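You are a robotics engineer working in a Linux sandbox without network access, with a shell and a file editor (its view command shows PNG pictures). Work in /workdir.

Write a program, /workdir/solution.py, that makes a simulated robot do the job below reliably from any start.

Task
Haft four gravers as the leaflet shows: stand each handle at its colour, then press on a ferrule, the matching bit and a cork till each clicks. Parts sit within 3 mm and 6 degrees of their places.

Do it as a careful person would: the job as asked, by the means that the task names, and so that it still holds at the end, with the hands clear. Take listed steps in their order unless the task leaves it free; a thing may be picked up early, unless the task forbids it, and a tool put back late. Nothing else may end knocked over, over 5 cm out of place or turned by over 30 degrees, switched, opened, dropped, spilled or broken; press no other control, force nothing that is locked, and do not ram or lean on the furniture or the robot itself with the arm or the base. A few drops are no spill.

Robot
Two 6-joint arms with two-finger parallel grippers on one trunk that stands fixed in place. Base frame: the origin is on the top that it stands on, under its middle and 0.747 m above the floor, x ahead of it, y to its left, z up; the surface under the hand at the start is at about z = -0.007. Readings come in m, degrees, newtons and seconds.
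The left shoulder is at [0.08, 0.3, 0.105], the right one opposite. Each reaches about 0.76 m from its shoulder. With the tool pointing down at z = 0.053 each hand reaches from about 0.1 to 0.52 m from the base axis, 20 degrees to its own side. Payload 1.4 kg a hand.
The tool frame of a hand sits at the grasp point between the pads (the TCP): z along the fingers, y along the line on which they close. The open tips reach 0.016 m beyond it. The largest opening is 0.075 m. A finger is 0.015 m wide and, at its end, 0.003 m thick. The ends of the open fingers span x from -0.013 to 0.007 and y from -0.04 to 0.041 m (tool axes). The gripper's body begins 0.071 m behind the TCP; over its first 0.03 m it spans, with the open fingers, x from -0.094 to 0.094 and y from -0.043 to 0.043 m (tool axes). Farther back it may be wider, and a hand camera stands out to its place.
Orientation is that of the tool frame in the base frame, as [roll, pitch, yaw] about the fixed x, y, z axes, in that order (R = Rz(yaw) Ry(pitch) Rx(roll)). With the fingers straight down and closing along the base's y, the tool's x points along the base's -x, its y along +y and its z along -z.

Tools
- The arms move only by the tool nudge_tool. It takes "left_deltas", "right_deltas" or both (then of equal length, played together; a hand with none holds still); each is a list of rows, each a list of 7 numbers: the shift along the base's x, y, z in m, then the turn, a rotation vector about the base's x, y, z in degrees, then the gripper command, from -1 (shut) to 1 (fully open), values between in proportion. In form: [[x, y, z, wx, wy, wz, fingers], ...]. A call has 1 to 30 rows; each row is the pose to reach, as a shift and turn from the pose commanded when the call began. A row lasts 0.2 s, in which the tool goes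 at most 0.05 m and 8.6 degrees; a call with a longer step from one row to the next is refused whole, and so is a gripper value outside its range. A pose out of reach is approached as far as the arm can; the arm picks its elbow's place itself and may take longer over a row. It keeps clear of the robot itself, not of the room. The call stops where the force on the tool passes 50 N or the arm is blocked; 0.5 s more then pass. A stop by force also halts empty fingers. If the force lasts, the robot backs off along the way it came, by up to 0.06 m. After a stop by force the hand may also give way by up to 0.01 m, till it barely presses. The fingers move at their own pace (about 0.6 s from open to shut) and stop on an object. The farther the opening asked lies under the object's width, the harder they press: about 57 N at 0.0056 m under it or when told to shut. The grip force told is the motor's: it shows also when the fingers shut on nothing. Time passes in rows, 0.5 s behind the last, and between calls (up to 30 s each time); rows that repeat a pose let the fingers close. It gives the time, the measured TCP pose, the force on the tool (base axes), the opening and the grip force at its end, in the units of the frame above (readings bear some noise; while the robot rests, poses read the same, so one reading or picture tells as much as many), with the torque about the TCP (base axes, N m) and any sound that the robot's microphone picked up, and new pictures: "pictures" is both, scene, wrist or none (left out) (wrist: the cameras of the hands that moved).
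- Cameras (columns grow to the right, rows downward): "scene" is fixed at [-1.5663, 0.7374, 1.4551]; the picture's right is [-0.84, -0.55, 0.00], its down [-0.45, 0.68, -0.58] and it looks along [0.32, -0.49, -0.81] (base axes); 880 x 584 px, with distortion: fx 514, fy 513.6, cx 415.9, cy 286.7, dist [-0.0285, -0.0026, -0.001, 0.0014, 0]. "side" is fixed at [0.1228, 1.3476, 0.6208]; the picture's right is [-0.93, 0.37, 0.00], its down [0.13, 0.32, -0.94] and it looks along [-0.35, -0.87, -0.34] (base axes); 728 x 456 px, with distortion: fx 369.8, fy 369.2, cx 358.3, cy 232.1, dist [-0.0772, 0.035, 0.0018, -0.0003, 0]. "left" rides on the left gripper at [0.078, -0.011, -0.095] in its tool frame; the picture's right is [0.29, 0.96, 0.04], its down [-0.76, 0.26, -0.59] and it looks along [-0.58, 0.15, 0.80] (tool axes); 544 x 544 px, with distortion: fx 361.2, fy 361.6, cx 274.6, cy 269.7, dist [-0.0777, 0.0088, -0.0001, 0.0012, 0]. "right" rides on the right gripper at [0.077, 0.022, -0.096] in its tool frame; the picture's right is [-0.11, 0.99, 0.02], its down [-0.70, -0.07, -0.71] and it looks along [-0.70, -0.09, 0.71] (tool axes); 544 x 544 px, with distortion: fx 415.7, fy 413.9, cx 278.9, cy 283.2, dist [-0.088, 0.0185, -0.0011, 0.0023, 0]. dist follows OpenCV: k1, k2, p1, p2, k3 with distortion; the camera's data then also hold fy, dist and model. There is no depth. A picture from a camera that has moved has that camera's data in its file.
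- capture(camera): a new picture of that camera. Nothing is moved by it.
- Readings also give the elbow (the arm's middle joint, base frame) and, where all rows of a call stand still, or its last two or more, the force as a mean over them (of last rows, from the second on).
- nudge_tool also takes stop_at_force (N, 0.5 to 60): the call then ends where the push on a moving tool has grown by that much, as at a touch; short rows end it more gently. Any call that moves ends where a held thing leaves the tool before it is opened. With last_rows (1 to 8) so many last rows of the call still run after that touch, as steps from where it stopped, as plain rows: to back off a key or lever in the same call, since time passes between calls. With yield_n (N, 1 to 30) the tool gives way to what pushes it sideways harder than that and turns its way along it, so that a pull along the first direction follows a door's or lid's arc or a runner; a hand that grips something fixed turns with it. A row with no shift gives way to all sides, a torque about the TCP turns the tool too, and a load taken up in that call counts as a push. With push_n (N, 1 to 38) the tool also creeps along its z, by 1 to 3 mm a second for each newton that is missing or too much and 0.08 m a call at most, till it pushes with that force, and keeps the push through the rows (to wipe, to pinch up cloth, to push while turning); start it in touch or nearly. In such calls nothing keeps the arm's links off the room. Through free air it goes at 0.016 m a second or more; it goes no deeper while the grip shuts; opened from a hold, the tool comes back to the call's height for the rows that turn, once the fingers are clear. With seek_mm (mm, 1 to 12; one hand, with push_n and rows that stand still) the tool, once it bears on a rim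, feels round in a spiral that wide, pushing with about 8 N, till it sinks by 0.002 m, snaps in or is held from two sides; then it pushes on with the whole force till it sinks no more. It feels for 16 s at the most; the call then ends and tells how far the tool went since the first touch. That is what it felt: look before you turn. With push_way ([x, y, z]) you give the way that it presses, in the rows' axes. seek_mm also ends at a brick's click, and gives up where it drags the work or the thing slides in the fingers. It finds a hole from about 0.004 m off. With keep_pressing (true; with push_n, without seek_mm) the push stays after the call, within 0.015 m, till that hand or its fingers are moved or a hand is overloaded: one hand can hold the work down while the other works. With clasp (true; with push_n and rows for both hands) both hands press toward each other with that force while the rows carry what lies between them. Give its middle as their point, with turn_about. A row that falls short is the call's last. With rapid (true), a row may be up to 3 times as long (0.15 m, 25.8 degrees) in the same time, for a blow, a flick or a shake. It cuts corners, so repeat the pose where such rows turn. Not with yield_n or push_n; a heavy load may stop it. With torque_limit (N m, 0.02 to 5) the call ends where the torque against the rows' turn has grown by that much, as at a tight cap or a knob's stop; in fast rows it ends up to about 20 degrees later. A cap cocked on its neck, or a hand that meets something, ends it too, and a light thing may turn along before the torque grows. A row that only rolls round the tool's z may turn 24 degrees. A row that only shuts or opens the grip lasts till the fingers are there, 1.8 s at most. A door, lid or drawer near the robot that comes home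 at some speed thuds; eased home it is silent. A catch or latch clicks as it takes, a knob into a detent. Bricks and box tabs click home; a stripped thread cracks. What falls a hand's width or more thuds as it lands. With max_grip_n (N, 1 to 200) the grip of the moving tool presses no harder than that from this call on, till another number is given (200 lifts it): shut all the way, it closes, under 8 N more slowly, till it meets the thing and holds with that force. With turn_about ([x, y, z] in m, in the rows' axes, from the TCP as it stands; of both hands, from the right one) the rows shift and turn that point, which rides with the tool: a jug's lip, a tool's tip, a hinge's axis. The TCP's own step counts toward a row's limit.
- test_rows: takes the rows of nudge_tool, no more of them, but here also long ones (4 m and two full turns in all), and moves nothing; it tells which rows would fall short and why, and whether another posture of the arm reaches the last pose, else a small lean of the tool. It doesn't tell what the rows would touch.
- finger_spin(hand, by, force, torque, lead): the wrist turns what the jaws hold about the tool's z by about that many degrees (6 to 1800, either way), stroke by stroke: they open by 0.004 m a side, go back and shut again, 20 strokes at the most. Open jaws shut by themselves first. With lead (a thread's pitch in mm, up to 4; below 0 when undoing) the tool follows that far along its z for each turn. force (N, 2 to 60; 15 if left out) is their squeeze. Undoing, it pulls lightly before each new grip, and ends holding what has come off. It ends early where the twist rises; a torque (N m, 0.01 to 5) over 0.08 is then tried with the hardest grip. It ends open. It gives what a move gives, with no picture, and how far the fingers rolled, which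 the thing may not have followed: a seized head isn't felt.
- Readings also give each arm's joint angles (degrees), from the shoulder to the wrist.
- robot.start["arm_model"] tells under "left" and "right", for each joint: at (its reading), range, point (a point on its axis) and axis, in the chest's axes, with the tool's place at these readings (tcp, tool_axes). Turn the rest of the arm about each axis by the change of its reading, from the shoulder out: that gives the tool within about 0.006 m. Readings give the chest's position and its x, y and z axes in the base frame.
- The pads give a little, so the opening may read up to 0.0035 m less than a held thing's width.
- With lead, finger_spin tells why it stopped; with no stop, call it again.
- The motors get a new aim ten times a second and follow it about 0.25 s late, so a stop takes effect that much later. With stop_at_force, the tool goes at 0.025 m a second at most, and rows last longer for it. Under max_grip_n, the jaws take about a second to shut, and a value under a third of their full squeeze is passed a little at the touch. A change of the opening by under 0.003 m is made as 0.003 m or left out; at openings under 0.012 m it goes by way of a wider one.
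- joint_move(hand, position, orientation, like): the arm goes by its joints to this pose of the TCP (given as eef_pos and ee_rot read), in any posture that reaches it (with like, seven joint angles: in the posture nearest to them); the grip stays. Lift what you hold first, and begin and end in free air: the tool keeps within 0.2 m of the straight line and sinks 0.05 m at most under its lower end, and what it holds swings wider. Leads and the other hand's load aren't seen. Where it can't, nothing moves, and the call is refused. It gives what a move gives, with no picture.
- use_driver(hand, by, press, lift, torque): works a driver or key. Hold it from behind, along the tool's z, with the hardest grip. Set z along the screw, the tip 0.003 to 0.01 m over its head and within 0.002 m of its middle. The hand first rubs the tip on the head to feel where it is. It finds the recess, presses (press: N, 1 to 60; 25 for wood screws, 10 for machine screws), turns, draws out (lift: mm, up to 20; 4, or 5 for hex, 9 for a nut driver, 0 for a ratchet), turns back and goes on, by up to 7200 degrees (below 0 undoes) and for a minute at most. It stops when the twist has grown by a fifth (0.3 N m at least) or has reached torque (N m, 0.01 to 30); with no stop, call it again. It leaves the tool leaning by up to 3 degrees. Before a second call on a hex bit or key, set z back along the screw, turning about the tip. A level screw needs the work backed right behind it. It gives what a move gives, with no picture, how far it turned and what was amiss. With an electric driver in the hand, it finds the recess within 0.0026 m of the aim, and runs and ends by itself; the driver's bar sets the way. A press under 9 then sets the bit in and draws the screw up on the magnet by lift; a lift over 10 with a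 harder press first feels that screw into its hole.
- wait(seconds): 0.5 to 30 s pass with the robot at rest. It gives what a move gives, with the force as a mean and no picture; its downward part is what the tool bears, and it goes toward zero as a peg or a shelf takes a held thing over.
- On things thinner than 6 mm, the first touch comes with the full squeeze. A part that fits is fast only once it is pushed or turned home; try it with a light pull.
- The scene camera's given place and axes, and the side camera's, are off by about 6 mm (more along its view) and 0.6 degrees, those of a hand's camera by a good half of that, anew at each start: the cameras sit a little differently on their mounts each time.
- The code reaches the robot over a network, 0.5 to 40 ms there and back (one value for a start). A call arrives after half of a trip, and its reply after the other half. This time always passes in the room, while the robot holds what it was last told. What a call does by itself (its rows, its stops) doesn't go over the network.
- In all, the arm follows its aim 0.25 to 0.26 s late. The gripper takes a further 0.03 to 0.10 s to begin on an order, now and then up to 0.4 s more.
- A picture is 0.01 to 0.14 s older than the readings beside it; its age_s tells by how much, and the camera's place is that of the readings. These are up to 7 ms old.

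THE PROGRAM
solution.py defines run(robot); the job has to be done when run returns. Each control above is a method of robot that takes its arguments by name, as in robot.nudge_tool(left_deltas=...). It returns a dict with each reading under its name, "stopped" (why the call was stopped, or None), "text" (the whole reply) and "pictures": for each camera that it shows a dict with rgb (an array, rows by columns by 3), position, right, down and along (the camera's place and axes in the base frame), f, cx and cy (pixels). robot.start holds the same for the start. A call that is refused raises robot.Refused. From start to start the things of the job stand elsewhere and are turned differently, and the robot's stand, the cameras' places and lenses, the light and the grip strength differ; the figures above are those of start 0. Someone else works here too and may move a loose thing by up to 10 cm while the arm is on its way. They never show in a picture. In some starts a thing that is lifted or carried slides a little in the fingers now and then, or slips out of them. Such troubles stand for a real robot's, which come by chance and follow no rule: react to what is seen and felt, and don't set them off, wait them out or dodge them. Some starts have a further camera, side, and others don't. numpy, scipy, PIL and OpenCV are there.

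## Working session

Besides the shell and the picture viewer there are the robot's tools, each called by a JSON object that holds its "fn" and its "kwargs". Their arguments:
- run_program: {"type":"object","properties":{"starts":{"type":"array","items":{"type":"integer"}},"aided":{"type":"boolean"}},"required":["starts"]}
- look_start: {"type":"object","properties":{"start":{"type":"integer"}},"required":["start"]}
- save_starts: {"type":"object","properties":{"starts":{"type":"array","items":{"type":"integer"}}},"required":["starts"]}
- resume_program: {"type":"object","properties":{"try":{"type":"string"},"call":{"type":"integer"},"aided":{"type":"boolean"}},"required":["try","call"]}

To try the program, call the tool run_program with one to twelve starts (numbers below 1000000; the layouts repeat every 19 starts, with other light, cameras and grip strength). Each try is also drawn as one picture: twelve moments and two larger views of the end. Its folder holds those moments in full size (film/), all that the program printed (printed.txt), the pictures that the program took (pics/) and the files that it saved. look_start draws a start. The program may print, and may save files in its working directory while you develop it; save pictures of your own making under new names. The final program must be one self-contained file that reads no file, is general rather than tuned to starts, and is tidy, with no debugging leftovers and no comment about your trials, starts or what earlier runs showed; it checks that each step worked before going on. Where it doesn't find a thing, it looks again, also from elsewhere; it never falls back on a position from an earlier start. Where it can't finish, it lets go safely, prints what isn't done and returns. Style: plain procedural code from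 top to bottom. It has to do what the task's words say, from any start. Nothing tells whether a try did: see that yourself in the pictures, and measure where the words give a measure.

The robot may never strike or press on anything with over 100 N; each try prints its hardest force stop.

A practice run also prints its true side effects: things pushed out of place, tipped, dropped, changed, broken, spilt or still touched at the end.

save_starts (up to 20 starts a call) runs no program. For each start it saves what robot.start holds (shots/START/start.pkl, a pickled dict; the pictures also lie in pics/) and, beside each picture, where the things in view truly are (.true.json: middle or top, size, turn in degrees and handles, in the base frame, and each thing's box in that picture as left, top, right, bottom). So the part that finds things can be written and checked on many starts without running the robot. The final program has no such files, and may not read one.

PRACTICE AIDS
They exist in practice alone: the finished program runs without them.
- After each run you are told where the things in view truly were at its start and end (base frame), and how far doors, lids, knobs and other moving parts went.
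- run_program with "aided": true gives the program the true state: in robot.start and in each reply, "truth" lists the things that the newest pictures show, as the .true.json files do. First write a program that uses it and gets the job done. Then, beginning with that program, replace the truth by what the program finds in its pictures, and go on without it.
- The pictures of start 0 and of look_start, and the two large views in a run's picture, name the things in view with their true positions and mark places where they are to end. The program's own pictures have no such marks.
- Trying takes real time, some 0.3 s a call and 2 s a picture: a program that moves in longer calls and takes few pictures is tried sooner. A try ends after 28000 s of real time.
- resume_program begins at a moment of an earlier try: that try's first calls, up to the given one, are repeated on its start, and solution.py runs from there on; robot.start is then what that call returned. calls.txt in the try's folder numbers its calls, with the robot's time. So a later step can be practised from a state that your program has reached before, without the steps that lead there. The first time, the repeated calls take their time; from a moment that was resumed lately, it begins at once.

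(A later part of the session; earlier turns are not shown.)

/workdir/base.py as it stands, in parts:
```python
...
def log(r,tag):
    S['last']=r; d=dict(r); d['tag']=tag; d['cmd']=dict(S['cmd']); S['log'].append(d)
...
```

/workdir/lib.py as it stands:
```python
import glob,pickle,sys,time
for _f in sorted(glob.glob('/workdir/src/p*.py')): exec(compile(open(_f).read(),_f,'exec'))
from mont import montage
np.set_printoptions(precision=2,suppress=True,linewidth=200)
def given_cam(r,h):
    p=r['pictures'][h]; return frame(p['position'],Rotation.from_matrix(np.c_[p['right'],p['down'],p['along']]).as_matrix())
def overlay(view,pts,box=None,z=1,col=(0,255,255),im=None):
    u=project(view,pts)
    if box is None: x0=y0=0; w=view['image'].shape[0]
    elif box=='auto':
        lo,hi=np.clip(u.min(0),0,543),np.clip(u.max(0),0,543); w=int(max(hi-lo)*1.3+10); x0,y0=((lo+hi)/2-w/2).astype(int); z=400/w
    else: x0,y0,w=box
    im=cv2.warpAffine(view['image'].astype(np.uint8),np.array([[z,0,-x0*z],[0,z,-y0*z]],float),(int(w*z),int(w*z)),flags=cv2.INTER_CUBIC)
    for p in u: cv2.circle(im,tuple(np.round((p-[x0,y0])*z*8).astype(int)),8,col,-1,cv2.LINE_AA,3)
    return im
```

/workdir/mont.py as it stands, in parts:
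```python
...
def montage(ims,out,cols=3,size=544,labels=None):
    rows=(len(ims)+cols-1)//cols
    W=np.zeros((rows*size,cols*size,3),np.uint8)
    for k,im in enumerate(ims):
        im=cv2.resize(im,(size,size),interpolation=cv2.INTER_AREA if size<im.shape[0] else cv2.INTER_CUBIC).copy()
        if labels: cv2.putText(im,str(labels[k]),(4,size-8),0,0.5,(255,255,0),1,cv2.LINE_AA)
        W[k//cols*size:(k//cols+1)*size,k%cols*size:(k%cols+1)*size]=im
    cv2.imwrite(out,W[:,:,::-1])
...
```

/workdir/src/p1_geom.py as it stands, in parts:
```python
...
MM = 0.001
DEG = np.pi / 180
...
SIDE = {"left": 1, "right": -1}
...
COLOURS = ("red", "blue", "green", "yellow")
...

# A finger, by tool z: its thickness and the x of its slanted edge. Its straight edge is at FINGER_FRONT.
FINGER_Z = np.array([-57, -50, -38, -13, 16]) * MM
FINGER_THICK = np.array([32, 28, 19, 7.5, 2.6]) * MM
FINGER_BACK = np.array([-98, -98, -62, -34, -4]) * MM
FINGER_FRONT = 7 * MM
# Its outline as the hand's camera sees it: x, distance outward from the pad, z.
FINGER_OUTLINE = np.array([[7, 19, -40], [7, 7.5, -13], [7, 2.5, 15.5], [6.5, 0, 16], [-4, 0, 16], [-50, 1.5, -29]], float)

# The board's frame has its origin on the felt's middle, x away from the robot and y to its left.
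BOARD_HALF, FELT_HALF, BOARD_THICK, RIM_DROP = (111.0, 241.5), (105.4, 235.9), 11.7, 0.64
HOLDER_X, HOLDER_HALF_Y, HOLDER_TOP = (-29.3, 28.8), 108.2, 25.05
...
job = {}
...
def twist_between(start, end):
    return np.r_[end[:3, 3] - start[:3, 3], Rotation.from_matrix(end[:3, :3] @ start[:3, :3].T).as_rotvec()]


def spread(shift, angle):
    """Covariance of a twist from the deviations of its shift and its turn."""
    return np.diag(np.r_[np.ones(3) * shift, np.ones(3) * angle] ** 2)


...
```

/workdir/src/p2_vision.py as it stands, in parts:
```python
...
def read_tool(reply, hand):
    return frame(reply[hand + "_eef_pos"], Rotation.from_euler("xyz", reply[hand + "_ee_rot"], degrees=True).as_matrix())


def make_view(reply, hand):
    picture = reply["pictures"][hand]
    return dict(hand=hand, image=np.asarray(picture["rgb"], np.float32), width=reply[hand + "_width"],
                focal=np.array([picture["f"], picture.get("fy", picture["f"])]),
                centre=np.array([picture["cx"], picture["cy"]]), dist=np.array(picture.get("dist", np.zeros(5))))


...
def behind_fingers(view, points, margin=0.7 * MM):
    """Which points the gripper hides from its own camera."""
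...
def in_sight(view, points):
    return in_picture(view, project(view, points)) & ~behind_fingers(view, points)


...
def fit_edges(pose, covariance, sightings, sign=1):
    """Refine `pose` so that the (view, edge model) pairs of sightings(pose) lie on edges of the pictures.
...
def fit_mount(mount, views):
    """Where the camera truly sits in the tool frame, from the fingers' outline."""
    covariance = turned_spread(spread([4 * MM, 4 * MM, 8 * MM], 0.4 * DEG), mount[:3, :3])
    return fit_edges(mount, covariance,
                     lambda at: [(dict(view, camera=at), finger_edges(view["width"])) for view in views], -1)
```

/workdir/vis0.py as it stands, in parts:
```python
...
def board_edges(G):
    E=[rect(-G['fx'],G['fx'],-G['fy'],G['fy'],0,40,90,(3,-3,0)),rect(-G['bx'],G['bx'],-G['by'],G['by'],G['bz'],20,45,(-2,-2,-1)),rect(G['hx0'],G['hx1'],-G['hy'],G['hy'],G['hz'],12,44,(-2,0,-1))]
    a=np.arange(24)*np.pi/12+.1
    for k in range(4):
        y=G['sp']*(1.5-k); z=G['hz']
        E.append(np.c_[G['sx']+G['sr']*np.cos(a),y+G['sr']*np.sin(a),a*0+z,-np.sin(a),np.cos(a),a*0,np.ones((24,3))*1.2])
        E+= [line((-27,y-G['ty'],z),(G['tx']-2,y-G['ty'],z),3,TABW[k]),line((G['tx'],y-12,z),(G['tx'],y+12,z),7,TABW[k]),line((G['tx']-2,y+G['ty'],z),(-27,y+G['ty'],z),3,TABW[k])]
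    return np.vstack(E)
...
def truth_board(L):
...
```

```bash
cd /workdir && cat mont.py && cat g4.py && cat vis0.py | head -120 && python mont.py runs/004_start0 4 400 3 4 5 6 7 8 9 10 12 13 14 15 16 17 18 19
```

```text
import sys,pickle,numpy as np,cv2
def montage(ims,out,cols=3,size=544,labels=None):
    rows=(len(ims)+cols-1)//cols
    W=np.zeros((rows*size,cols*size,3),np.uint8)
    for k,im in enumerate(ims):
        im=cv2.resize(im,(size,size),interpolation=cv2.INTER_AREA if size<im.shape[0] else cv2.INTER_CUBIC).copy()
        if labels: cv2.putText(im,str(labels[k]),(4,size-8),0,0.5,(255,255,0),1,cv2.LINE_AA)
        W[k//cols*size:(k//cols+1)*size,k%cols*size:(k%cols+1)*size]=im
    cv2.imwrite(out,W[:,:,::-1])
if __name__=='__main__':
    L=pickle.load(open(sys.argv[1]+'/log.pkl','rb'))
    cols,size=int(sys.argv[2]),int(sys.argv[3]); ims=[];lab=[]
    for i in map(int,sys.argv[4:]):
        for c,p in L[i]['pictures'].items(): ims.append(p['rgb']); lab.append(f"{i} {c} {L[i]['tag']}")
    montage(ims,'v/m.png',cols,size,lab)
from vis0 import *
from base import fk,ik
np.set_printoptions(precision=2,suppress=True,linewidth=200)
J6=[0,1,3,4,5,6]
def basis(M,v,dirn):
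    p,R,P,A=fk(M,v['q'],pts=True); P=P[J6];A=A[J6]; c=v['read'][:3,3]
    J=np.vstack([np.cross(A,c-P).T,A.T])
    tool=np.block([[R,np.cross(R.T,c-p).T],[np.zeros((3,3)),R]])
    I=np.eye(3); base=np.block([[I,np.cross(I,c-P[0]).T],[0*I,I]])
    coms=[(P[1]+P[2])/2,(P[2]+P[3])/2,P[4],P[5],p+R@[-0.03,0,-0.1]]; ms=[1.0,0.9,0.4,0.35,0.6]
    tau=np.array([sum(m*np.cross(x-P[j],[0,0,-9.8])@A[j] for k,(x,m) in enumerate(zip(coms,ms)) if k+1>=j) for j in range(6)])
    q=np.radians(v['q'][J6]-[30,10,90,70,90,0])
    return dict(off=(J,0.015),tool=(tool,np.r_[[.004]*3,[.04]*3]),base=(base,np.r_[[.003]*3,[.005]*3]),sag=(J*tau,0.004),play=(J*dirn,0.003),gain=(J*q,0.01),scale=(np.r_[c-[.3,0,0],0,0,0][:,None],0.005))
for runs in (('004_start0','003_start0'),('004_start13',),('004_start1',)):
  D={'left':[],'right':[]}
  for run in runs:
    L=pickle.load(open(f'runs/{run}/log.pkl','rb')); B,s=truth_board(L)
    for i,r in enumerate(L):
        if i==0 or not r['pictures'] or i>23: continue
        h=list(r['pictures'])[0]; v=mkview(r,h); m=localise(v,*world_edges(board_edges(G0),B,s),sp=.02,sa=.08)
        if m is None or m['good'].sum()<200: continue
        y=np.r_[(v['cam']-v['read'])[:3,3],Rot.from_matrix(v['cam'][:3,:3]@v['read'][:3,:3].T).as_rotvec()]
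        D[h].append((basis(L[0]['arm_model'][h],v,np.clip((v['q']-L[i-1][h+'_joint angles'])[J6],-1,1)),y,m['cov']))
  for h in D:
    for keys in (['off','tool','base'],['off','tool','base','sag','scale'],['off','tool','base','sag','scale','play'],['off','tool','base','sag','scale','gain']):
        X=[np.hstack([b[k][0]*b[k][1] for k in keys]) for b,y,C in D[h]]; n=X[0].shape[1]
        W=[np.linalg.inv(C+np.diag([.0003**2]*3+[.001**2]*3)) for b,y,C in D[h]]; Y=[y for b,y,C in D[h]]
        sol=lambda ks: np.linalg.solve(np.eye(n)+sum(X[k].T@W[k]@X[k] for k in ks),sum(X[k].T@W[k]@Y[k] for k in ks))
        loo=np.array([Y[i]-X[i]@sol([k for k in range(len(X)) if k!=i]) for i in range(len(X))])
        print(runs[0],h,len(X),keys[-1],'LOO rms',np.sqrt((loo**2).mean(0))*np.r_[[1000]*3,[57.3]*3])
        if keys[-1]=='play': print('   ',np.round(sol(range(len(X))),1))
import numpy as np, cv2, pickle
from scipy.spatial.transform import Rotation as Rot
np.set_printoptions(precision=3,suppress=True,linewidth=200)
def frame(p=(0,0,0),R=np.eye(3)):
    T=np.eye(4); T[:3,:3]=R; T[:3,3]=p; return T
def rot(v): return cv2.Rodrigues(np.asarray(v,float))[0]
def carry(T,X): return X@T[:3,:3].T+T[:3,3]
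def mkview(r,h):
    pic=r['pictures'][h]
    read=frame(pic['position'],Rot.from_matrix(np.c_[pic['right'],pic['down'],pic['along']]).as_matrix())
    tool=frame(r[h+'_eef_pos'],Rot.from_euler('xyz',r[h+'_ee_rot'],degrees=True).as_matrix())
    return dict(hand=h,rgb=pic['rgb'],img=pic['rgb'].astype(np.float32),K=(pic['f'],pic['fy'],pic['cx'],pic['cy']),dist=np.array(pic['dist']),read=read,cam=read.copy(),tool=tool,width=r[h+'_width'],q=np.array(r[h+'_joint angles']))
def project(v,X,cam=None):
    cam=v['cam'] if cam is None else cam
    Y=(X-cam[:3,3])@cam[:3,:3]; z=np.maximum(Y[...,2],1e-3); x=Y[...,0]/z; y=Y[...,1]/z
    r=np.minimum(x*x+y*y,1.6); k1,k2,p1,p2,_=v['dist']; d=1+k1*r+k2*r*r; fx,fy,cx,cy=v['K']
    xy=np.clip(x*y,-1,1)
    return np.stack([fx*(x*d+2*p1*xy+p2*(r+2*np.minimum(x*x,1.6)))+cx,fy*(y*d+p1*(r+2*np.minimum(y*y,1.6))+2*p2*xy)+cy],-1)
def sample(img,u):
    u=np.asarray(u,np.float32); sh=u.shape[:-1]
    o=cv2.remap(img,u.reshape(sh[0],-1,2),None,cv2.INTER_LINEAR,borderMode=cv2.BORDER_REPLICATE)
    return o.reshape(sh+img.shape[2:])
def inside(v,u,m=3): return (u[...,0]>m)&(u[...,1]>m)&(u[...,0]<v['img'].shape[1]-1-m)&(u[...,1]<v['img'].shape[0]-1-m)
def edge_hits(v,u,n,w,reach,K=4):
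    s=np.arange(-reach-3,reach+4); t=np.c_[-n[:,1],n[:,0]]
    pts=u[:,None,None]+s[None,:,None,None]*n[:,None,None]+np.array([-1.5,-.5,.5,1.5])[None,None,:,None]*t[:,None,None]
    prof=sample(v['img'],pts).mean(2); lg=np.log(prof+12)
    g=np.linalg.norm(prof[:,3:-1]-prof[:,1:-3],axis=2)
    step=lg[:,5:-1]-lg[:,1:-5]
    st=np.where(np.abs(w).sum(1)[:,None]>0,(step*w[:,None]).sum(2),np.linalg.norm(step,axis=2)*3)
    a,b,c=g[:,:-2],g[:,1:-1],g[:,2:]
    ok=(b>=a)&(b>c)&(b>5)&inside(v,pts[:,3:-3,1],2)
    st=np.where(ok,np.clip(st,0,None),0)
    off=s[3:-3]+0.5*(a-c)/np.minimum(a-2*b+c,-1e-6)
    idx=np.argsort(-st,axis=1)[:,:K]
    st=np.take_along_axis(st,idx,1); off=np.take_along_axis(off,idx,1)
    return np.where(st>0.3,off,99),np.clip(st,0,1)*(st>0.3)
G0={'fx':105.43,'fy':235.94,'bx':111.04,'by':241.5,'bz':-0.64,'hx0':-29.31,'hx1':28.78,'hy':108.19,'hz':25.05,'sx':4.68,'sp':53.19,'sr':15.34,'tx':-15.45,'ty':14.59}
def line(a,b,n,w,step=6):
    a,b=np.array(a,float),np.array(b,float); k=n
    f=(np.arange(k)+.5)/k
    return np.c_[a+f[:,None]*(b-a),np.tile((b-a)/np.linalg.norm(b-a),(k,1)),np.tile(w,(k,1))]
def rect(x0,x1,y0,y1,z,nx,ny,w):
    return np.vstack([line((x0,y0,z),(x1,y0,z),nx,w),line((x1,y0,z),(x1,y1,z),ny,w),line((x1,y1,z),(x0,y1,z),nx,w),line((x0,y1,z),(x0,y0,z),ny,w)])
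TABW=[(-2,1,1),(2,0,-2),(1.5,-3,1.5),(-1.5,-1.5,3)]
def board_edges(G):
    E=[rect(-G['fx'],G['fx'],-G['fy'],G['fy'],0,40,90,(3,-3,0)),rect(-G['bx'],G['bx'],-G['by'],G['by'],G['bz'],20,45,(-2,-2,-1)),rect(G['hx0'],G['hx1'],-G['hy'],G['hy'],G['hz'],12,44,(-2,0,-1))]
    a=np.arange(24)*np.pi/12+.1
    for k in range(4):
        y=G['sp']*(1.5-k); z=G['hz']
        E.append(np.c_[G['sx']+G['sr']*np.cos(a),y+G['sr']*np.sin(a),a*0+z,-np.sin(a),np.cos(a),a*0,np.ones((24,3))*1.2])
        E+= [line((-27,y-G['ty'],z),(G['tx']-2,y-G['ty'],z),3,TABW[k]),line((G['tx'],y-12,z),(G['tx'],y+12,z),7,TABW[k]),line((G['tx']-2,y+G['ty'],z),(-27,y+G['ty'],z),3,TABW[k])]
    return np.vstack(E)
def world_edges(E,B,s): return carry(B,E[:,:3]*s/1000),E[:,3:6]@B[:3,:3].T,E[:,6:]
def normals(v,P,T):
    u=project(v,P); t=project(v,P+T*1e-3)-u; t/=np.linalg.norm(t,axis=1)[:,None]+1e-9
    return u,np.c_[-t[:,1],t[:,0]]
def nudged(T,x,pivot):
    R=rot(x[3:]); return frame(pivot+x[:3]+R@(T[:3,3]-pivot),R@T[:3,:3])
def localise(v,P,T,W,reach=30,sp=0.006,sa=0.03):
    cam0=v['cam'].copy(); pivot=cam0[:3,3].copy(); x=np.zeros(6); prior=np.diag(np.r_[[sp**-2]*3,[sa**-2]*3])
    for rch,sigmas in ((reach,(8,6,4,3,2,2)),(8,(3,2,1.2,0.8)),(3,(0.8,0.6,0.5))):
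        u,n=normals(v,P,T); k=np.flatnonzero(inside(v,u))
        if len(k)<10: return None
        u,n=u[k],n[k]; off,st=edge_hits(v,u,n,W[k],rch)
        J=np.stack([((project(v,P[k],nudged(cam0,x+d,pivot))-u)*n).sum(1) for d in np.eye(6)*1e-4],1)/1e-4
        pred=np.zeros(len(k))
        if rch==reach:
            g=np.arange(-reach,reach+1,2.); sh=np.stack(np.meshgrid(g,g),-1).reshape(-1,2)
            vote=(st[None]*np.exp(-((sh@n.T)[:,:,None]-off[None])**2/32)).max(2).sum(1)*np.exp(-(sh**2).sum(1)/(8*reach**2))
            pred=n@sh[vote.argmax()]
        for sg in sigmas:
            wt=st/(1+((off-pred[:,None])/sg)**2)**2; j=wt.argmax(1); i=np.arange(len(k)); w=wt[i,j]; o=off[i,j]
            H=J.T@(J*w[:,None])/sg**2/4+prior
            dx=np.linalg.solve(H,J.T@(w*o)/sg**2/4-prior@x); pred=J@dx
        x=x+dx; v['cam']=nudged(cam0,x,pivot)
    good=np.abs(o-pred)<1
    return dict(k=k,u=u+o[:,None]*n,n=n,w=w,res=o-pred,good=good,cov=np.linalg.inv(H))
def truth_board(L):
    for r in L:
        for t in r.get('truth',[]):
            if 'parts board' in t['name']:
                s=t['size'][0]/0.483
                return frame([*t['centre'][:2],t['centre'][2]-0.0045*s],rot([0,0,np.radians(t['yaw']+90)])),s
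    for r in L:
        for t in r.get('truth',[]):
            if 'holder' in t['name']:
                s=t['size'][0]/0.2163
                return frame([*t['centre'][:2],t['centre'][2]-0.0125*s],rot([0,0,np.radians(t['yaw']+90)])),s
def draw(im,u,c,z=1):
    for p in u:
        if np.abs(p).max()<3000: cv2.circle(im,tuple(np.round(((p+.5)*z-.5)*8).astype(int)),8,c,-1,cv2.LINE_AA,3)
```

View /workdir/v/m.png

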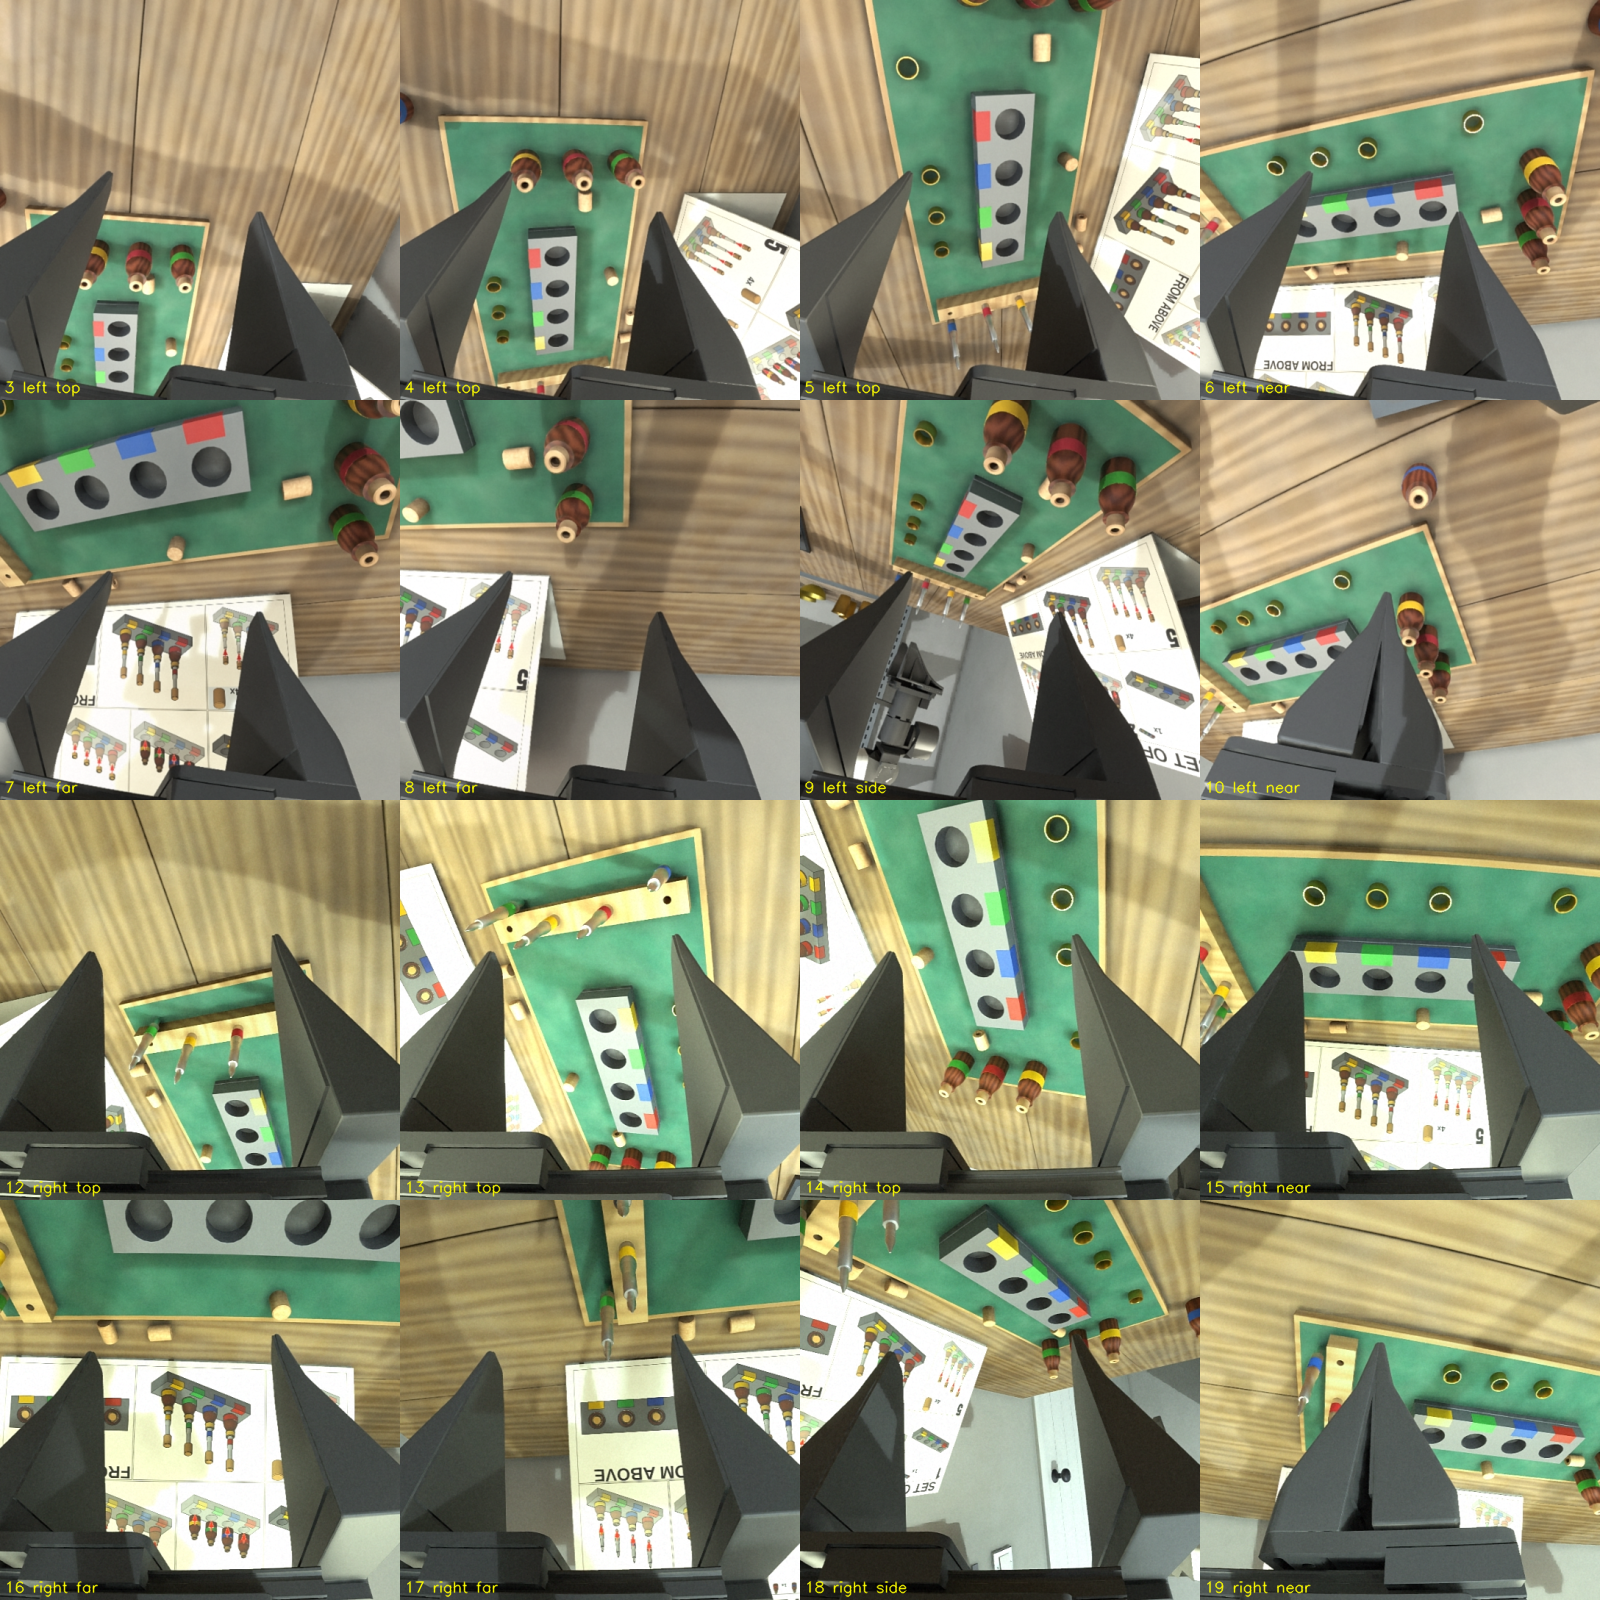

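```bash
cd /workdir && cat lay.py && python lay.py 0 4 && python -c "
import pickle
L=pickle.load(open('runs/004_start0/log.pkl','rb'))
print(L[5].keys()); print(L[5]['truth'][:3]); print(L[5]['text']); print({k:v for k,v in L[5]['pictures']['left'].items() if k!='rgb'})
" && cat t1.py | head -40
```

```text
import json,pickle,sys,glob
for s in map(int,sys.argv[1:]):
    d=json.load(open(f'shots/{s}/pics/000_scene.true.json'))
    print('==',s)
    for kind in ('board','holder','leaflet','handle','ferrule','bit','guard'):
        L=[t for t in d['things'] if t['name'].split()[-1]==kind]
        if L: print('  ',kind,' '.join('%s(%d,%d,%d|%s)'%(t['name'][0] if kind in('bit','handle') else '',*[round(1000*v) for v in t['centre']], ('T%d y%d'%(t['tilt'],t['yaw']) if t['tilt'] or kind in('board','leaflet','holder') else '')) for t in L))
== 0
   board (344,-7,9|T0 y-81)
   handle r(342,188,38|) b(159,216,27|) g(394,196,38|) y(289,180,38|)
   ferrule (241,111,10|) (264,8,10|) (272,-45,10|)
   bit r(347,-202,54|) b(297,-231,51|) g(442,-207,51|) y(399,-194,54|)
   guard (362,144,12|T90 y-168) (422,32,16|) (485,-72,1|T90 y-76) (492,-125,1|T90 y-166)
== 4
   handle r(242,200,38|) b(348,200,38|) g(423,342,7|T93 y-37) y(299,249,38|)
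   ferrule (230,151,10|) (220,100,10|) (210,50,10|) (200,-1,10|)
   bit r(278,-148,52|T4 y1) b(328,-139,53|) g(176,-109,53|) y(226,-119,53|)
   guard (382,121,16|) (371,70,16|) (309,-220,2|T90 y30) (395,-118,2|T90 y171)
dict_keys(['stopped', 'text', 'time_s', 'left_eef_pos', 'left_ee_rot', 'left_ft_force', 'left_moment', 'left_width', 'left_grasp_force', 'left_joint angles', 'left_elbow', 'right_eef_pos', 'right_ee_rot', 'right_ft_force', 'right_moment', 'right_width', 'right_grasp_force', 'right_joint angles', 'right_elbow', "left joints allow a turn about the tool's z of", 'chest position', 'chest axes', 'truth', 'pictures', 'tag', 'cmd'])
[{'name': 'red banded handle', 'centre': [0.342, 0.188, 0.038], 'size': [0.03, 0.03, 0.068], 'yaw': -81.0, 'tilt': 0, 'foot_top_z': [0.005, 0.072]}, {'name': 'blue banded handle', 'centre': [0.159, 0.216, 0.027], 'size': [0.03, 0.03, 0.068], 'yaw': 36.0, 'tilt': 0, 'foot_top_z': [-0.007, 0.06]}, {'name': 'green banded handle', 'centre': [0.394, 0.196, 0.038], 'size': [0.03, 0.03, 0.068], 'yaw': -81.0, 'tilt': 0, 'foot_top_z': [0.005, 0.072]}]
time_s: 9.1
left_eef_pos: [0.2778, 0.062, 0.1784]
left_ee_rot: [162.6, -9.3, 84.5]
left_ft_force: [-1.2, 1.5, -0.9]
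left_moment: [0.01, 0.03, -0.01]
left_width: 0.0749
left_grasp_force: 0.1
left_joint angles: [61.9, 15.6, 0.0, 78.5, 83.6, 109.6, -35.4]
left_elbow: [0.1031, 0.22, 0.3589]
right_eef_pos: [0.3722, -0.3171, 0.1579]
right_ee_rot: [179.8, 4.7, -179.8]
right_ft_force: [1.3, 0.6, 0.5]
right_moment: [0.02, 0.0, -0.06]
right_width: 0.0749
right_grasp_force: 0.1
right_joint angles: [-2.9, 14.9, 0.0, 79.5, 80.9, 89.6, -3.1]
right_elbow: [0.1481, -0.3039, 0.3601]
left joints allow a turn about the tool's z of: [80.0, -160.0]
chest position: [0.0, -0.0001, 0.105]
chest axes: [[1.0, 0.0, 0.0], [0.0, 1.0, 0.0], [0.0, 0.0, 1.0]]
{'position': array([0.2445, 0.1272, 0.2742]), 'right': array([0.9418, 0.1601, 0.2955]), 'down': array([-0.014 , -0.8599,  0.5102]), 'along': array([ 0.3358, -0.4847, -0.8076]), 'f': 361.2, 'cx': 274.6, 'cy': 269.7, 'fy': 361.6, 'dist': array([-0.0777,  0.0088, -0.0001,  0.0012,  0.    ]), 'model': 'radial', 'age_s': 0.021}
from lib import *
import lib
C=[]
for s in range(19):
    r=pickle.load(open(f'shots/{s}/start.pkl','rb'))
    for h in SIDE:
        q=np.radians(r[h+'_joint angles'])[[0,1,3,4,5,6]]
        if s==0: print(twist_between(arm_chain(h,q)[0],read_tool(r,h))*1000,(solve_joints(h,read_tool(r,h))-q)/DEG)
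        C.append([np.linalg.inv(read_tool(r,h))@given_cam(r,h),[make_view(r,h)]])
L=pickle.load(open('runs/003_start0/log.pkl','rb'))
for i in (6,17):
    h=list(L[i]['pictures'])[0]; r=L[i];q=np.radians(r[h+'_joint angles'])[[0,1,3,4,5,6]]; print(twist_between(arm_chain(h,q)[0],read_tool(r,h))*1000,(solve_joints(h,read_tool(r,h))-q)/DEG)
C[0][1]+=[make_view(L[i],'left') for i in (22,24)]; C[1][1]+=[make_view(L[i],'right') for i in (23,)]
def fe(O,w):
    rows=[]
    for side in (1,-1):
        o=(O*MM+[0,w/2,0])*[1,side,1]
        for a,b,c,n in zip(o,o[1:],[(0, side, 0), (0, side, 0), (0, 0, 1), (0, -side, 0), (0, -side, 0)],(18,18,4,7,40)): rows.append(line_edges(a,b,c,(1.5,1,.3),np.linalg.norm(b-a)/n))
    return np.vstack(rows)
O0=FINGER_OUTLINE.copy(); sd=np.array([[1,3,.01],[1,2,3],[.3,1,1],[.5,.3,.2],[2,.3,.5],[.01,2,3]]).ravel()
for it in range(5):
    O=FINGER_OUTLINE; H=np.diag(sd**-2.); g=-H@(O-O0).ravel(); F=[]
    for m0,vs in C:
        f=fit_mount(m0,vs); m=f['pose']; x=twist_between(m0,m); F.append(np.r_[m0[:3,:3].T@x[:3]*1000,m0[:3,:3].T@x[3:]/DEG,f['share']])
        Jc=[];Jg=[];R=[]
        for v in vs:
            v=dict(v,camera=m); E=fe(O,v['width']); u,n=edge_pixels(v,E); off,st=edge_hits(v,u,n,E[:,9:],3); r=off[:,0]; w=(st[:,0]>0)/(1+(r/1)**2)*in_picture(v,u)
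            Jc.append(np.stack([((project(dict(v,camera=nudged(m,d*1e-5)),E[:,:3])-u)*n).sum(1)/1e-5 for d in np.eye(6)],1)*w[:,None])
            Jg.append(np.stack([((project(v,fe(O+d.reshape(-1,3)*.01,v['width'])[:,:3])-u)*n).sum(1)/.01 for d in np.eye(18)],1)*w[:,None]); R.append(r*w)
        P=np.linalg.cholesky(np.linalg.inv(turned_spread(spread([4*MM,4*MM,8*MM],.4*DEG),m0[:3,:3]))).T
        Jc=np.vstack(Jc+[P]);Jg=np.vstack(Jg+[np.zeros((6,18))]);R=np.r_[np.concatenate(R),-P@x]
        Q=np.linalg.qr(Jc)[0]; Jg-=Q@(Q.T@Jg); H+=Jg.T@Jg; g+=Jg.T@R
    FINGER_OUTLINE+=np.linalg.solve(H,g).reshape(-1,3); F=np.array(F)
    print(FINGER_OUTLINE.round(2).tolist(),F.mean(0),F.std(0),F[:,6].min())
ims=[]
for k in np.argsort(F[:,6])[:3]:
    m0,vs=C[k]; f=fit_mount(m0,vs); ims.append(overlay(dict(vs[0],camera=f['pose']),finger_edges(vs[0]['width'])[:,:3]))
print(np.sqrt(np.diag(f['covariance']))*1000)
montage(ims,'v/m.png',3,450)
```

```bash
cd /workdir && python - <<'E'
s=open('src/p1_geom.py').read()
a=s.index('# A finger, by tool z'); b=s.index("# The board's frame")
s=s[:a]+'''# A finger, by tool z: its thickness and the x of its slanted edge. Its straight edge is at FINGER_FRONT.
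FINGER_Z = np.array([-57, -50, -39, -11, 16]) * MM
FINGER_THICK = np.array([32, 28, 19.5, 7.6, 2.6]) * MM
FINGER_BACK = np.array([-98, -98, -57, -29.5, -5]) * MM
FINGER_FRONT = 7 * MM
# Its outline as the hand's camera sees it: x, distance outward from the pad, z.
FINGER_OUTLINE = np.array([[6.7, 19.7, -40], [6.8, 7.6, -11.2], [7, 2.6, 15.95], [6.05, 0.05, 16.15],
                           [-5.9, -0.3, 14.8], [-50, 2.15, -34.4]])

'''+s[b:]
open('src/p1_geom.py','w').write(s)
E
cat > t2.py <<'E'
from lib import *
from vis0 import truth_board
ims=[]
for run in ('004_start0','004_start1','004_start4','004_start13'):
    L=pickle.load(open(f'runs/{run}/log.pkl','rb')); B,s=truth_board(L)
    job.update(board=B,mm=s*MM,sockets=list(COLOURS),stacks=[[],[],[],[]])
    for h in SIDE:
        m0=np.linalg.inv(read_tool(L[0],h))@given_cam(L[0],h); job[h]=dict(mount=fit_mount(m0,[make_view(L[0],h)])['pose'])
    for i,r in enumerate(L):
        if i==0 or not r['pictures']: continue
        h=list(r['pictures'])[0]; v=make_view(r,h); c0=read_tool(r,h)@job[h]['mount']; E=board_edges()
        t=time.time()
        def sight(at):
            w=dict(v,camera=at); return [(w,E[~behind_fingers(w,E[:,:3])])]
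        f=fit_edges(c0,spread(6*MM,2.5*DEG),sight,-1)
        x=twist_between(c0,f['pose'])
        print(run,i,h,f['found'],f['sought'],'%.2f'%f['share'],x[:3]*1000,c0[:3,:3].T@x[3:]/DEG,np.sqrt(np.diag(f['covariance']))[:3]*1000,'%.2fs'%(time.time()-t))
        v['camera']=f['pose']
        if f['share']<.45: ims.append(overlay(v,E[in_sight(v,E[:,:3]),:3]))
montage(ims[:12],'v/m.png',4,400)
E
python t2.py
```

```text
004_start0 3 left 151 151 1.00 [-3.2    1.737 -1.207] [-0.95  -0.655 -0.651] [1.953 1.255 1.679] 0.01s
004_start0 4 left 402 410 0.98 [-2.402  0.898 -0.361] [-0.383 -0.911 -0.583] [0.734 0.485 0.444] 0.02s
004_start0 5 left 468 534 0.88 [-0.535  0.682 -0.557] [ 0.153 -0.94  -0.645] [0.461 0.32  0.362] 0.02s
004_start0 6 left 468 510 0.92 [-1.122  1.295  1.467] [ 0.763 -0.302  0.049] [0.356 0.454 0.337] 0.03s
004_start0 7 left 381 413 0.92 [-1.472  2.461  1.932] [ 0.566 -0.572 -0.169] [0.327 0.306 0.291] 0.02s
004_start0 8 left 129 137 0.94 [-3.147  1.571  2.383] [ 0.441 -0.551 -0.303] [0.88  1.871 0.574] 0.01s
004_start0 9 left 543 629 0.86 [-3.132  0.288  0.409] [-0.532 -0.553 -0.15 ] [0.402 0.232 0.353] 0.03s
004_start0 10 left 413 474 0.87 [-2.209  0.589  0.207] [ 0.116 -0.829 -0.666] [0.615 0.489 0.748] 0.02s
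004_start0 12 right 133 182 0.73 [-4.776 -1.917 -0.281] [-0.595 -2.204  1.899] [2.069 1.156 1.557] 0.01s
004_start0 13 right 356 430 0.83 [-7.652 -2.217 -2.065] [-0.49  -2.22   1.899] [0.607 0.583 0.506] 0.02s
004_start0 14 right 408 449 0.91 [-8.154 -2.259 -3.272] [-0.145 -2.064  1.834] [0.354 0.362 0.364] 0.02s
004_start0 15 right 369 423 0.87 [-4.251  2.986 -2.201] [-0.628 -1.754  1.586] [0.352 0.428 0.486] 0.02s
004_start0 16 right 236 260 0.91 [-3.558  4.872  0.494] [-0.489 -1.82   1.827] [0.375 0.735 0.374] 0.01s
004_start0 17 right 100 138 0.72 [-0.056  3.091  1.025] [-0.447 -1.42   2.118] [0.942 1.593 0.668] 0.01s
004_start0 18 right 465 532 0.87 [-5.983 -0.493  0.79 ] [-0.374 -1.515  1.75 ] [0.403 0.316 0.576] 0.02s
004_start0 19 right 400 461 0.87 [-3.026  2.126 -1.553] [-0.858 -1.84   2.096] [0.534 0.684 0.561] 0.02s
004_start1 3 left 59 59 1.00 [ 1.237  0.997 -0.205] [ 0.825 -2.505 -1.522] [4.249 5.433 5.679] 0.00s
004_start1 4 left 217 217 1.00 [7.948 5.171 0.843] [ 2.343 -3.167 -1.491] [1.224 1.149 0.868] 0.01s
004_start1 5 left 388 395 0.98 [12.029  8.186  2.083] [ 3.695 -2.616 -0.767] [0.459 0.344 0.282] 0.03s
004_start1 6 left 318 328 0.97 [9.73  9.568 1.537] [3.186 2.    2.023] [0.351 0.475 0.269] 0.02s
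004_start1 7 left 164 173 0.95 [ 5.036  6.873 -0.762] [3.104 1.06  1.354] [1.32  1.799 2.776] 0.01s
004_start1 8 left 54 63 0.86 [-2.635 -0.608 -0.037] [ 1.703 -0.571 -0.053] [5.016 5.952 5.293] 0.01s
004_start1 9 left 483 571 0.85 [ 1.552  3.106 -2.014] [ 1.727 -0.835 -3.115] [0.366 0.438 0.399] 0.03s
004_start1 10 left 327 335 0.98 [7.081 5.791 3.588] [ 3.356  0.63  -0.024] [1.111 0.538 0.832] 0.02s
004_start1 12 right 204 254 0.80 [-5.674  0.303 -1.426] [-1.372 -1.714  0.474] [1.337 0.945 1.08 ] 0.01s
004_start1 13 right 442 502 0.88 [-7.043  2.02  -3.048] [-1.303 -1.553  0.618] [0.546 0.488 0.359] 0.02s
004_start1 14 right 431 464 0.93 [-7.716  2.881 -4.453] [-1.054 -1.158  0.744] [0.345 0.345 0.307] 0.02s
004_start1 15 right 442 506 0.87 [-5.646  5.261 -4.112] [-1.294  0.037  0.936] [0.32  0.387 0.334] 0.02s
004_start1 16 right 220 227 0.97 [-3.518  4.34  -1.872] [-1.458 -0.005  1.048] [0.394 0.834 0.463] 0.01s
004_start1 17 right 125 170 0.74 [-2.161  2.79  -1.294] [-1.537  0.184  1.015] [0.701 1.086 0.587] 0.01s
004_start1 18 right 468 532 0.88 [-3.651  1.645 -0.148] [-1.2   -0.409 -0.411] [0.384 0.313 0.569] 0.03s
004_start1 19 right 436 521 0.84 [-3.608  3.655 -3.948] [-1.793  0.05   1.113] [0.466 0.637 0.449] 0.02sTraceback (most recent call last):
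  File "/workdir/t2.py", line 5, in <module>
    L=pickle.load(open(f'runs/{run}/log.pkl','rb')); B,s=truth_board(L)
                                                     ^^^
TypeError: cannot unpack non-iterable NoneType object
```

```bash
cd /workdir && ls runs/004_start4 runs/004_start4/pics | head -30; cat runs/004_start4/printed.txt | head; ls shots/4/pics; python -c "
import json
d=json.load(open('shots/4/pics/000_scene.true.json')); print(d.keys()); print(len(d['things'])); print([t['name'] for t in d['things']]); print(d['things'][0])"
```

```text
runs/004_start4:
calls.txt
film
film.png
log.pkl
pics
printed.txt
solution.py

runs/004_start4/pics:
000_left.json
000_left.png
000_right.json
000_right.png
000_scene.json
000_scene.png
000_side.json
000_side.png
003_left.json
003_left.png
005_left.json
005_left.png
006_left.json
006_left.png
007_left.json
007_left.png
009_left.json
009_left.png
010_left.json
010_left.png
1  left t 1.2 cmd [0.37 0.32 0.16] err [ 3.8 -1.5 -0.4] [-0.1 -0.5  0.2] F [2.3, -0.8, 1.3] w 0.075 None []
2  right t 2.3 cmd [ 0.37 -0.32  0.16] err [ 3.5  3.1 -1.5] [ 0.4  0.2 -0.3] F [1.5, 0.1, 0.9] w 0.075 None []
3 top left t 5.8 cmd [0.3405 0.3347 0.1928] err [ 4.1 -0.2 -1.6] [-0.7 -0.4  0.6] F [0.4, 0.8, 0.5] w 0.075 None []
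4 top left t 7.4 cmd [0.3136 0.2169 0.1931] err [ 0.2 -0.6 -0.5] [-0.7 -0.1 -0.5] F [-0.1, 0.9, -0.7] w 0.075 None []
5 top left t 9.1 cmd [0.2781 0.0614 0.1788] err [-2.3  0.5  0.6] [-0.2  0.1 -0.3] F [-0.2, 1.5, -1.5] w 0.075 None []
6 near left t 12.2 cmd [0.22  0.04  0.165] err [ 0.3  1.2 -2.7] [ 1.2  0.1 -0.5] F [0.0, -0.8, -0.2] w 0.075 None []
7 far left t 13.8 cmd [0.36  0.06  0.165] err [-4.5  2.2  1.9] [0.5 0.3 0.5] F [-0.5, 0.5, -0.4] w 0.075 None []
8 far left t 15.5 cmd [0.38 0.22 0.17] err [ 0.8  0.3 -2.4] [0.6 0.8 0.3] F [0.9, 0.9, 1.0] w 0.075 None []
9 side left t 18.3 cmd [0.3  0.2  0.18] err [-0.2  0.7 -1.5] [0.5 0.8 0.3] F [0.3, 0.0, -0.2] w 0.075 None []
10 near left t 20.8 cmd [0.18  0.2   0.165] err [ 2.7 -1.9  1. ] [-0.9 -0.4 -0.4] F [0.2, -0.1, 0.2] w 0.0 None []
000_left.json
000_left.png
000_left.true.json
000_right.json
000_right.png
000_right.true.json
000_scene.json
000_scene.png
000_scene.true.json
000_side.json
000_side.png
000_side.true.json
dict_keys(['time_s', 'things'])
16
['red banded handle', 'blue banded handle', 'green banded handle', 'yellow banded handle', 'brass ferrule', 'red banded bit', 'cork guard', 'brass ferrule', 'blue banded bit', 'cork guard', 'brass ferrule', 'green banded bit', 'cork guard', 'brass ferrule', 'yellow banded bit', 'cork guard']
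{'name': 'red banded handle', 'centre': [0.242, 0.2, 0.038], 'size': [0.029, 0.029, 0.066], 'yaw': 156.0, 'tilt': 0, 'foot_top_z': [0.005, 0.07], 'box': [679, 260, 689, 273]}
```

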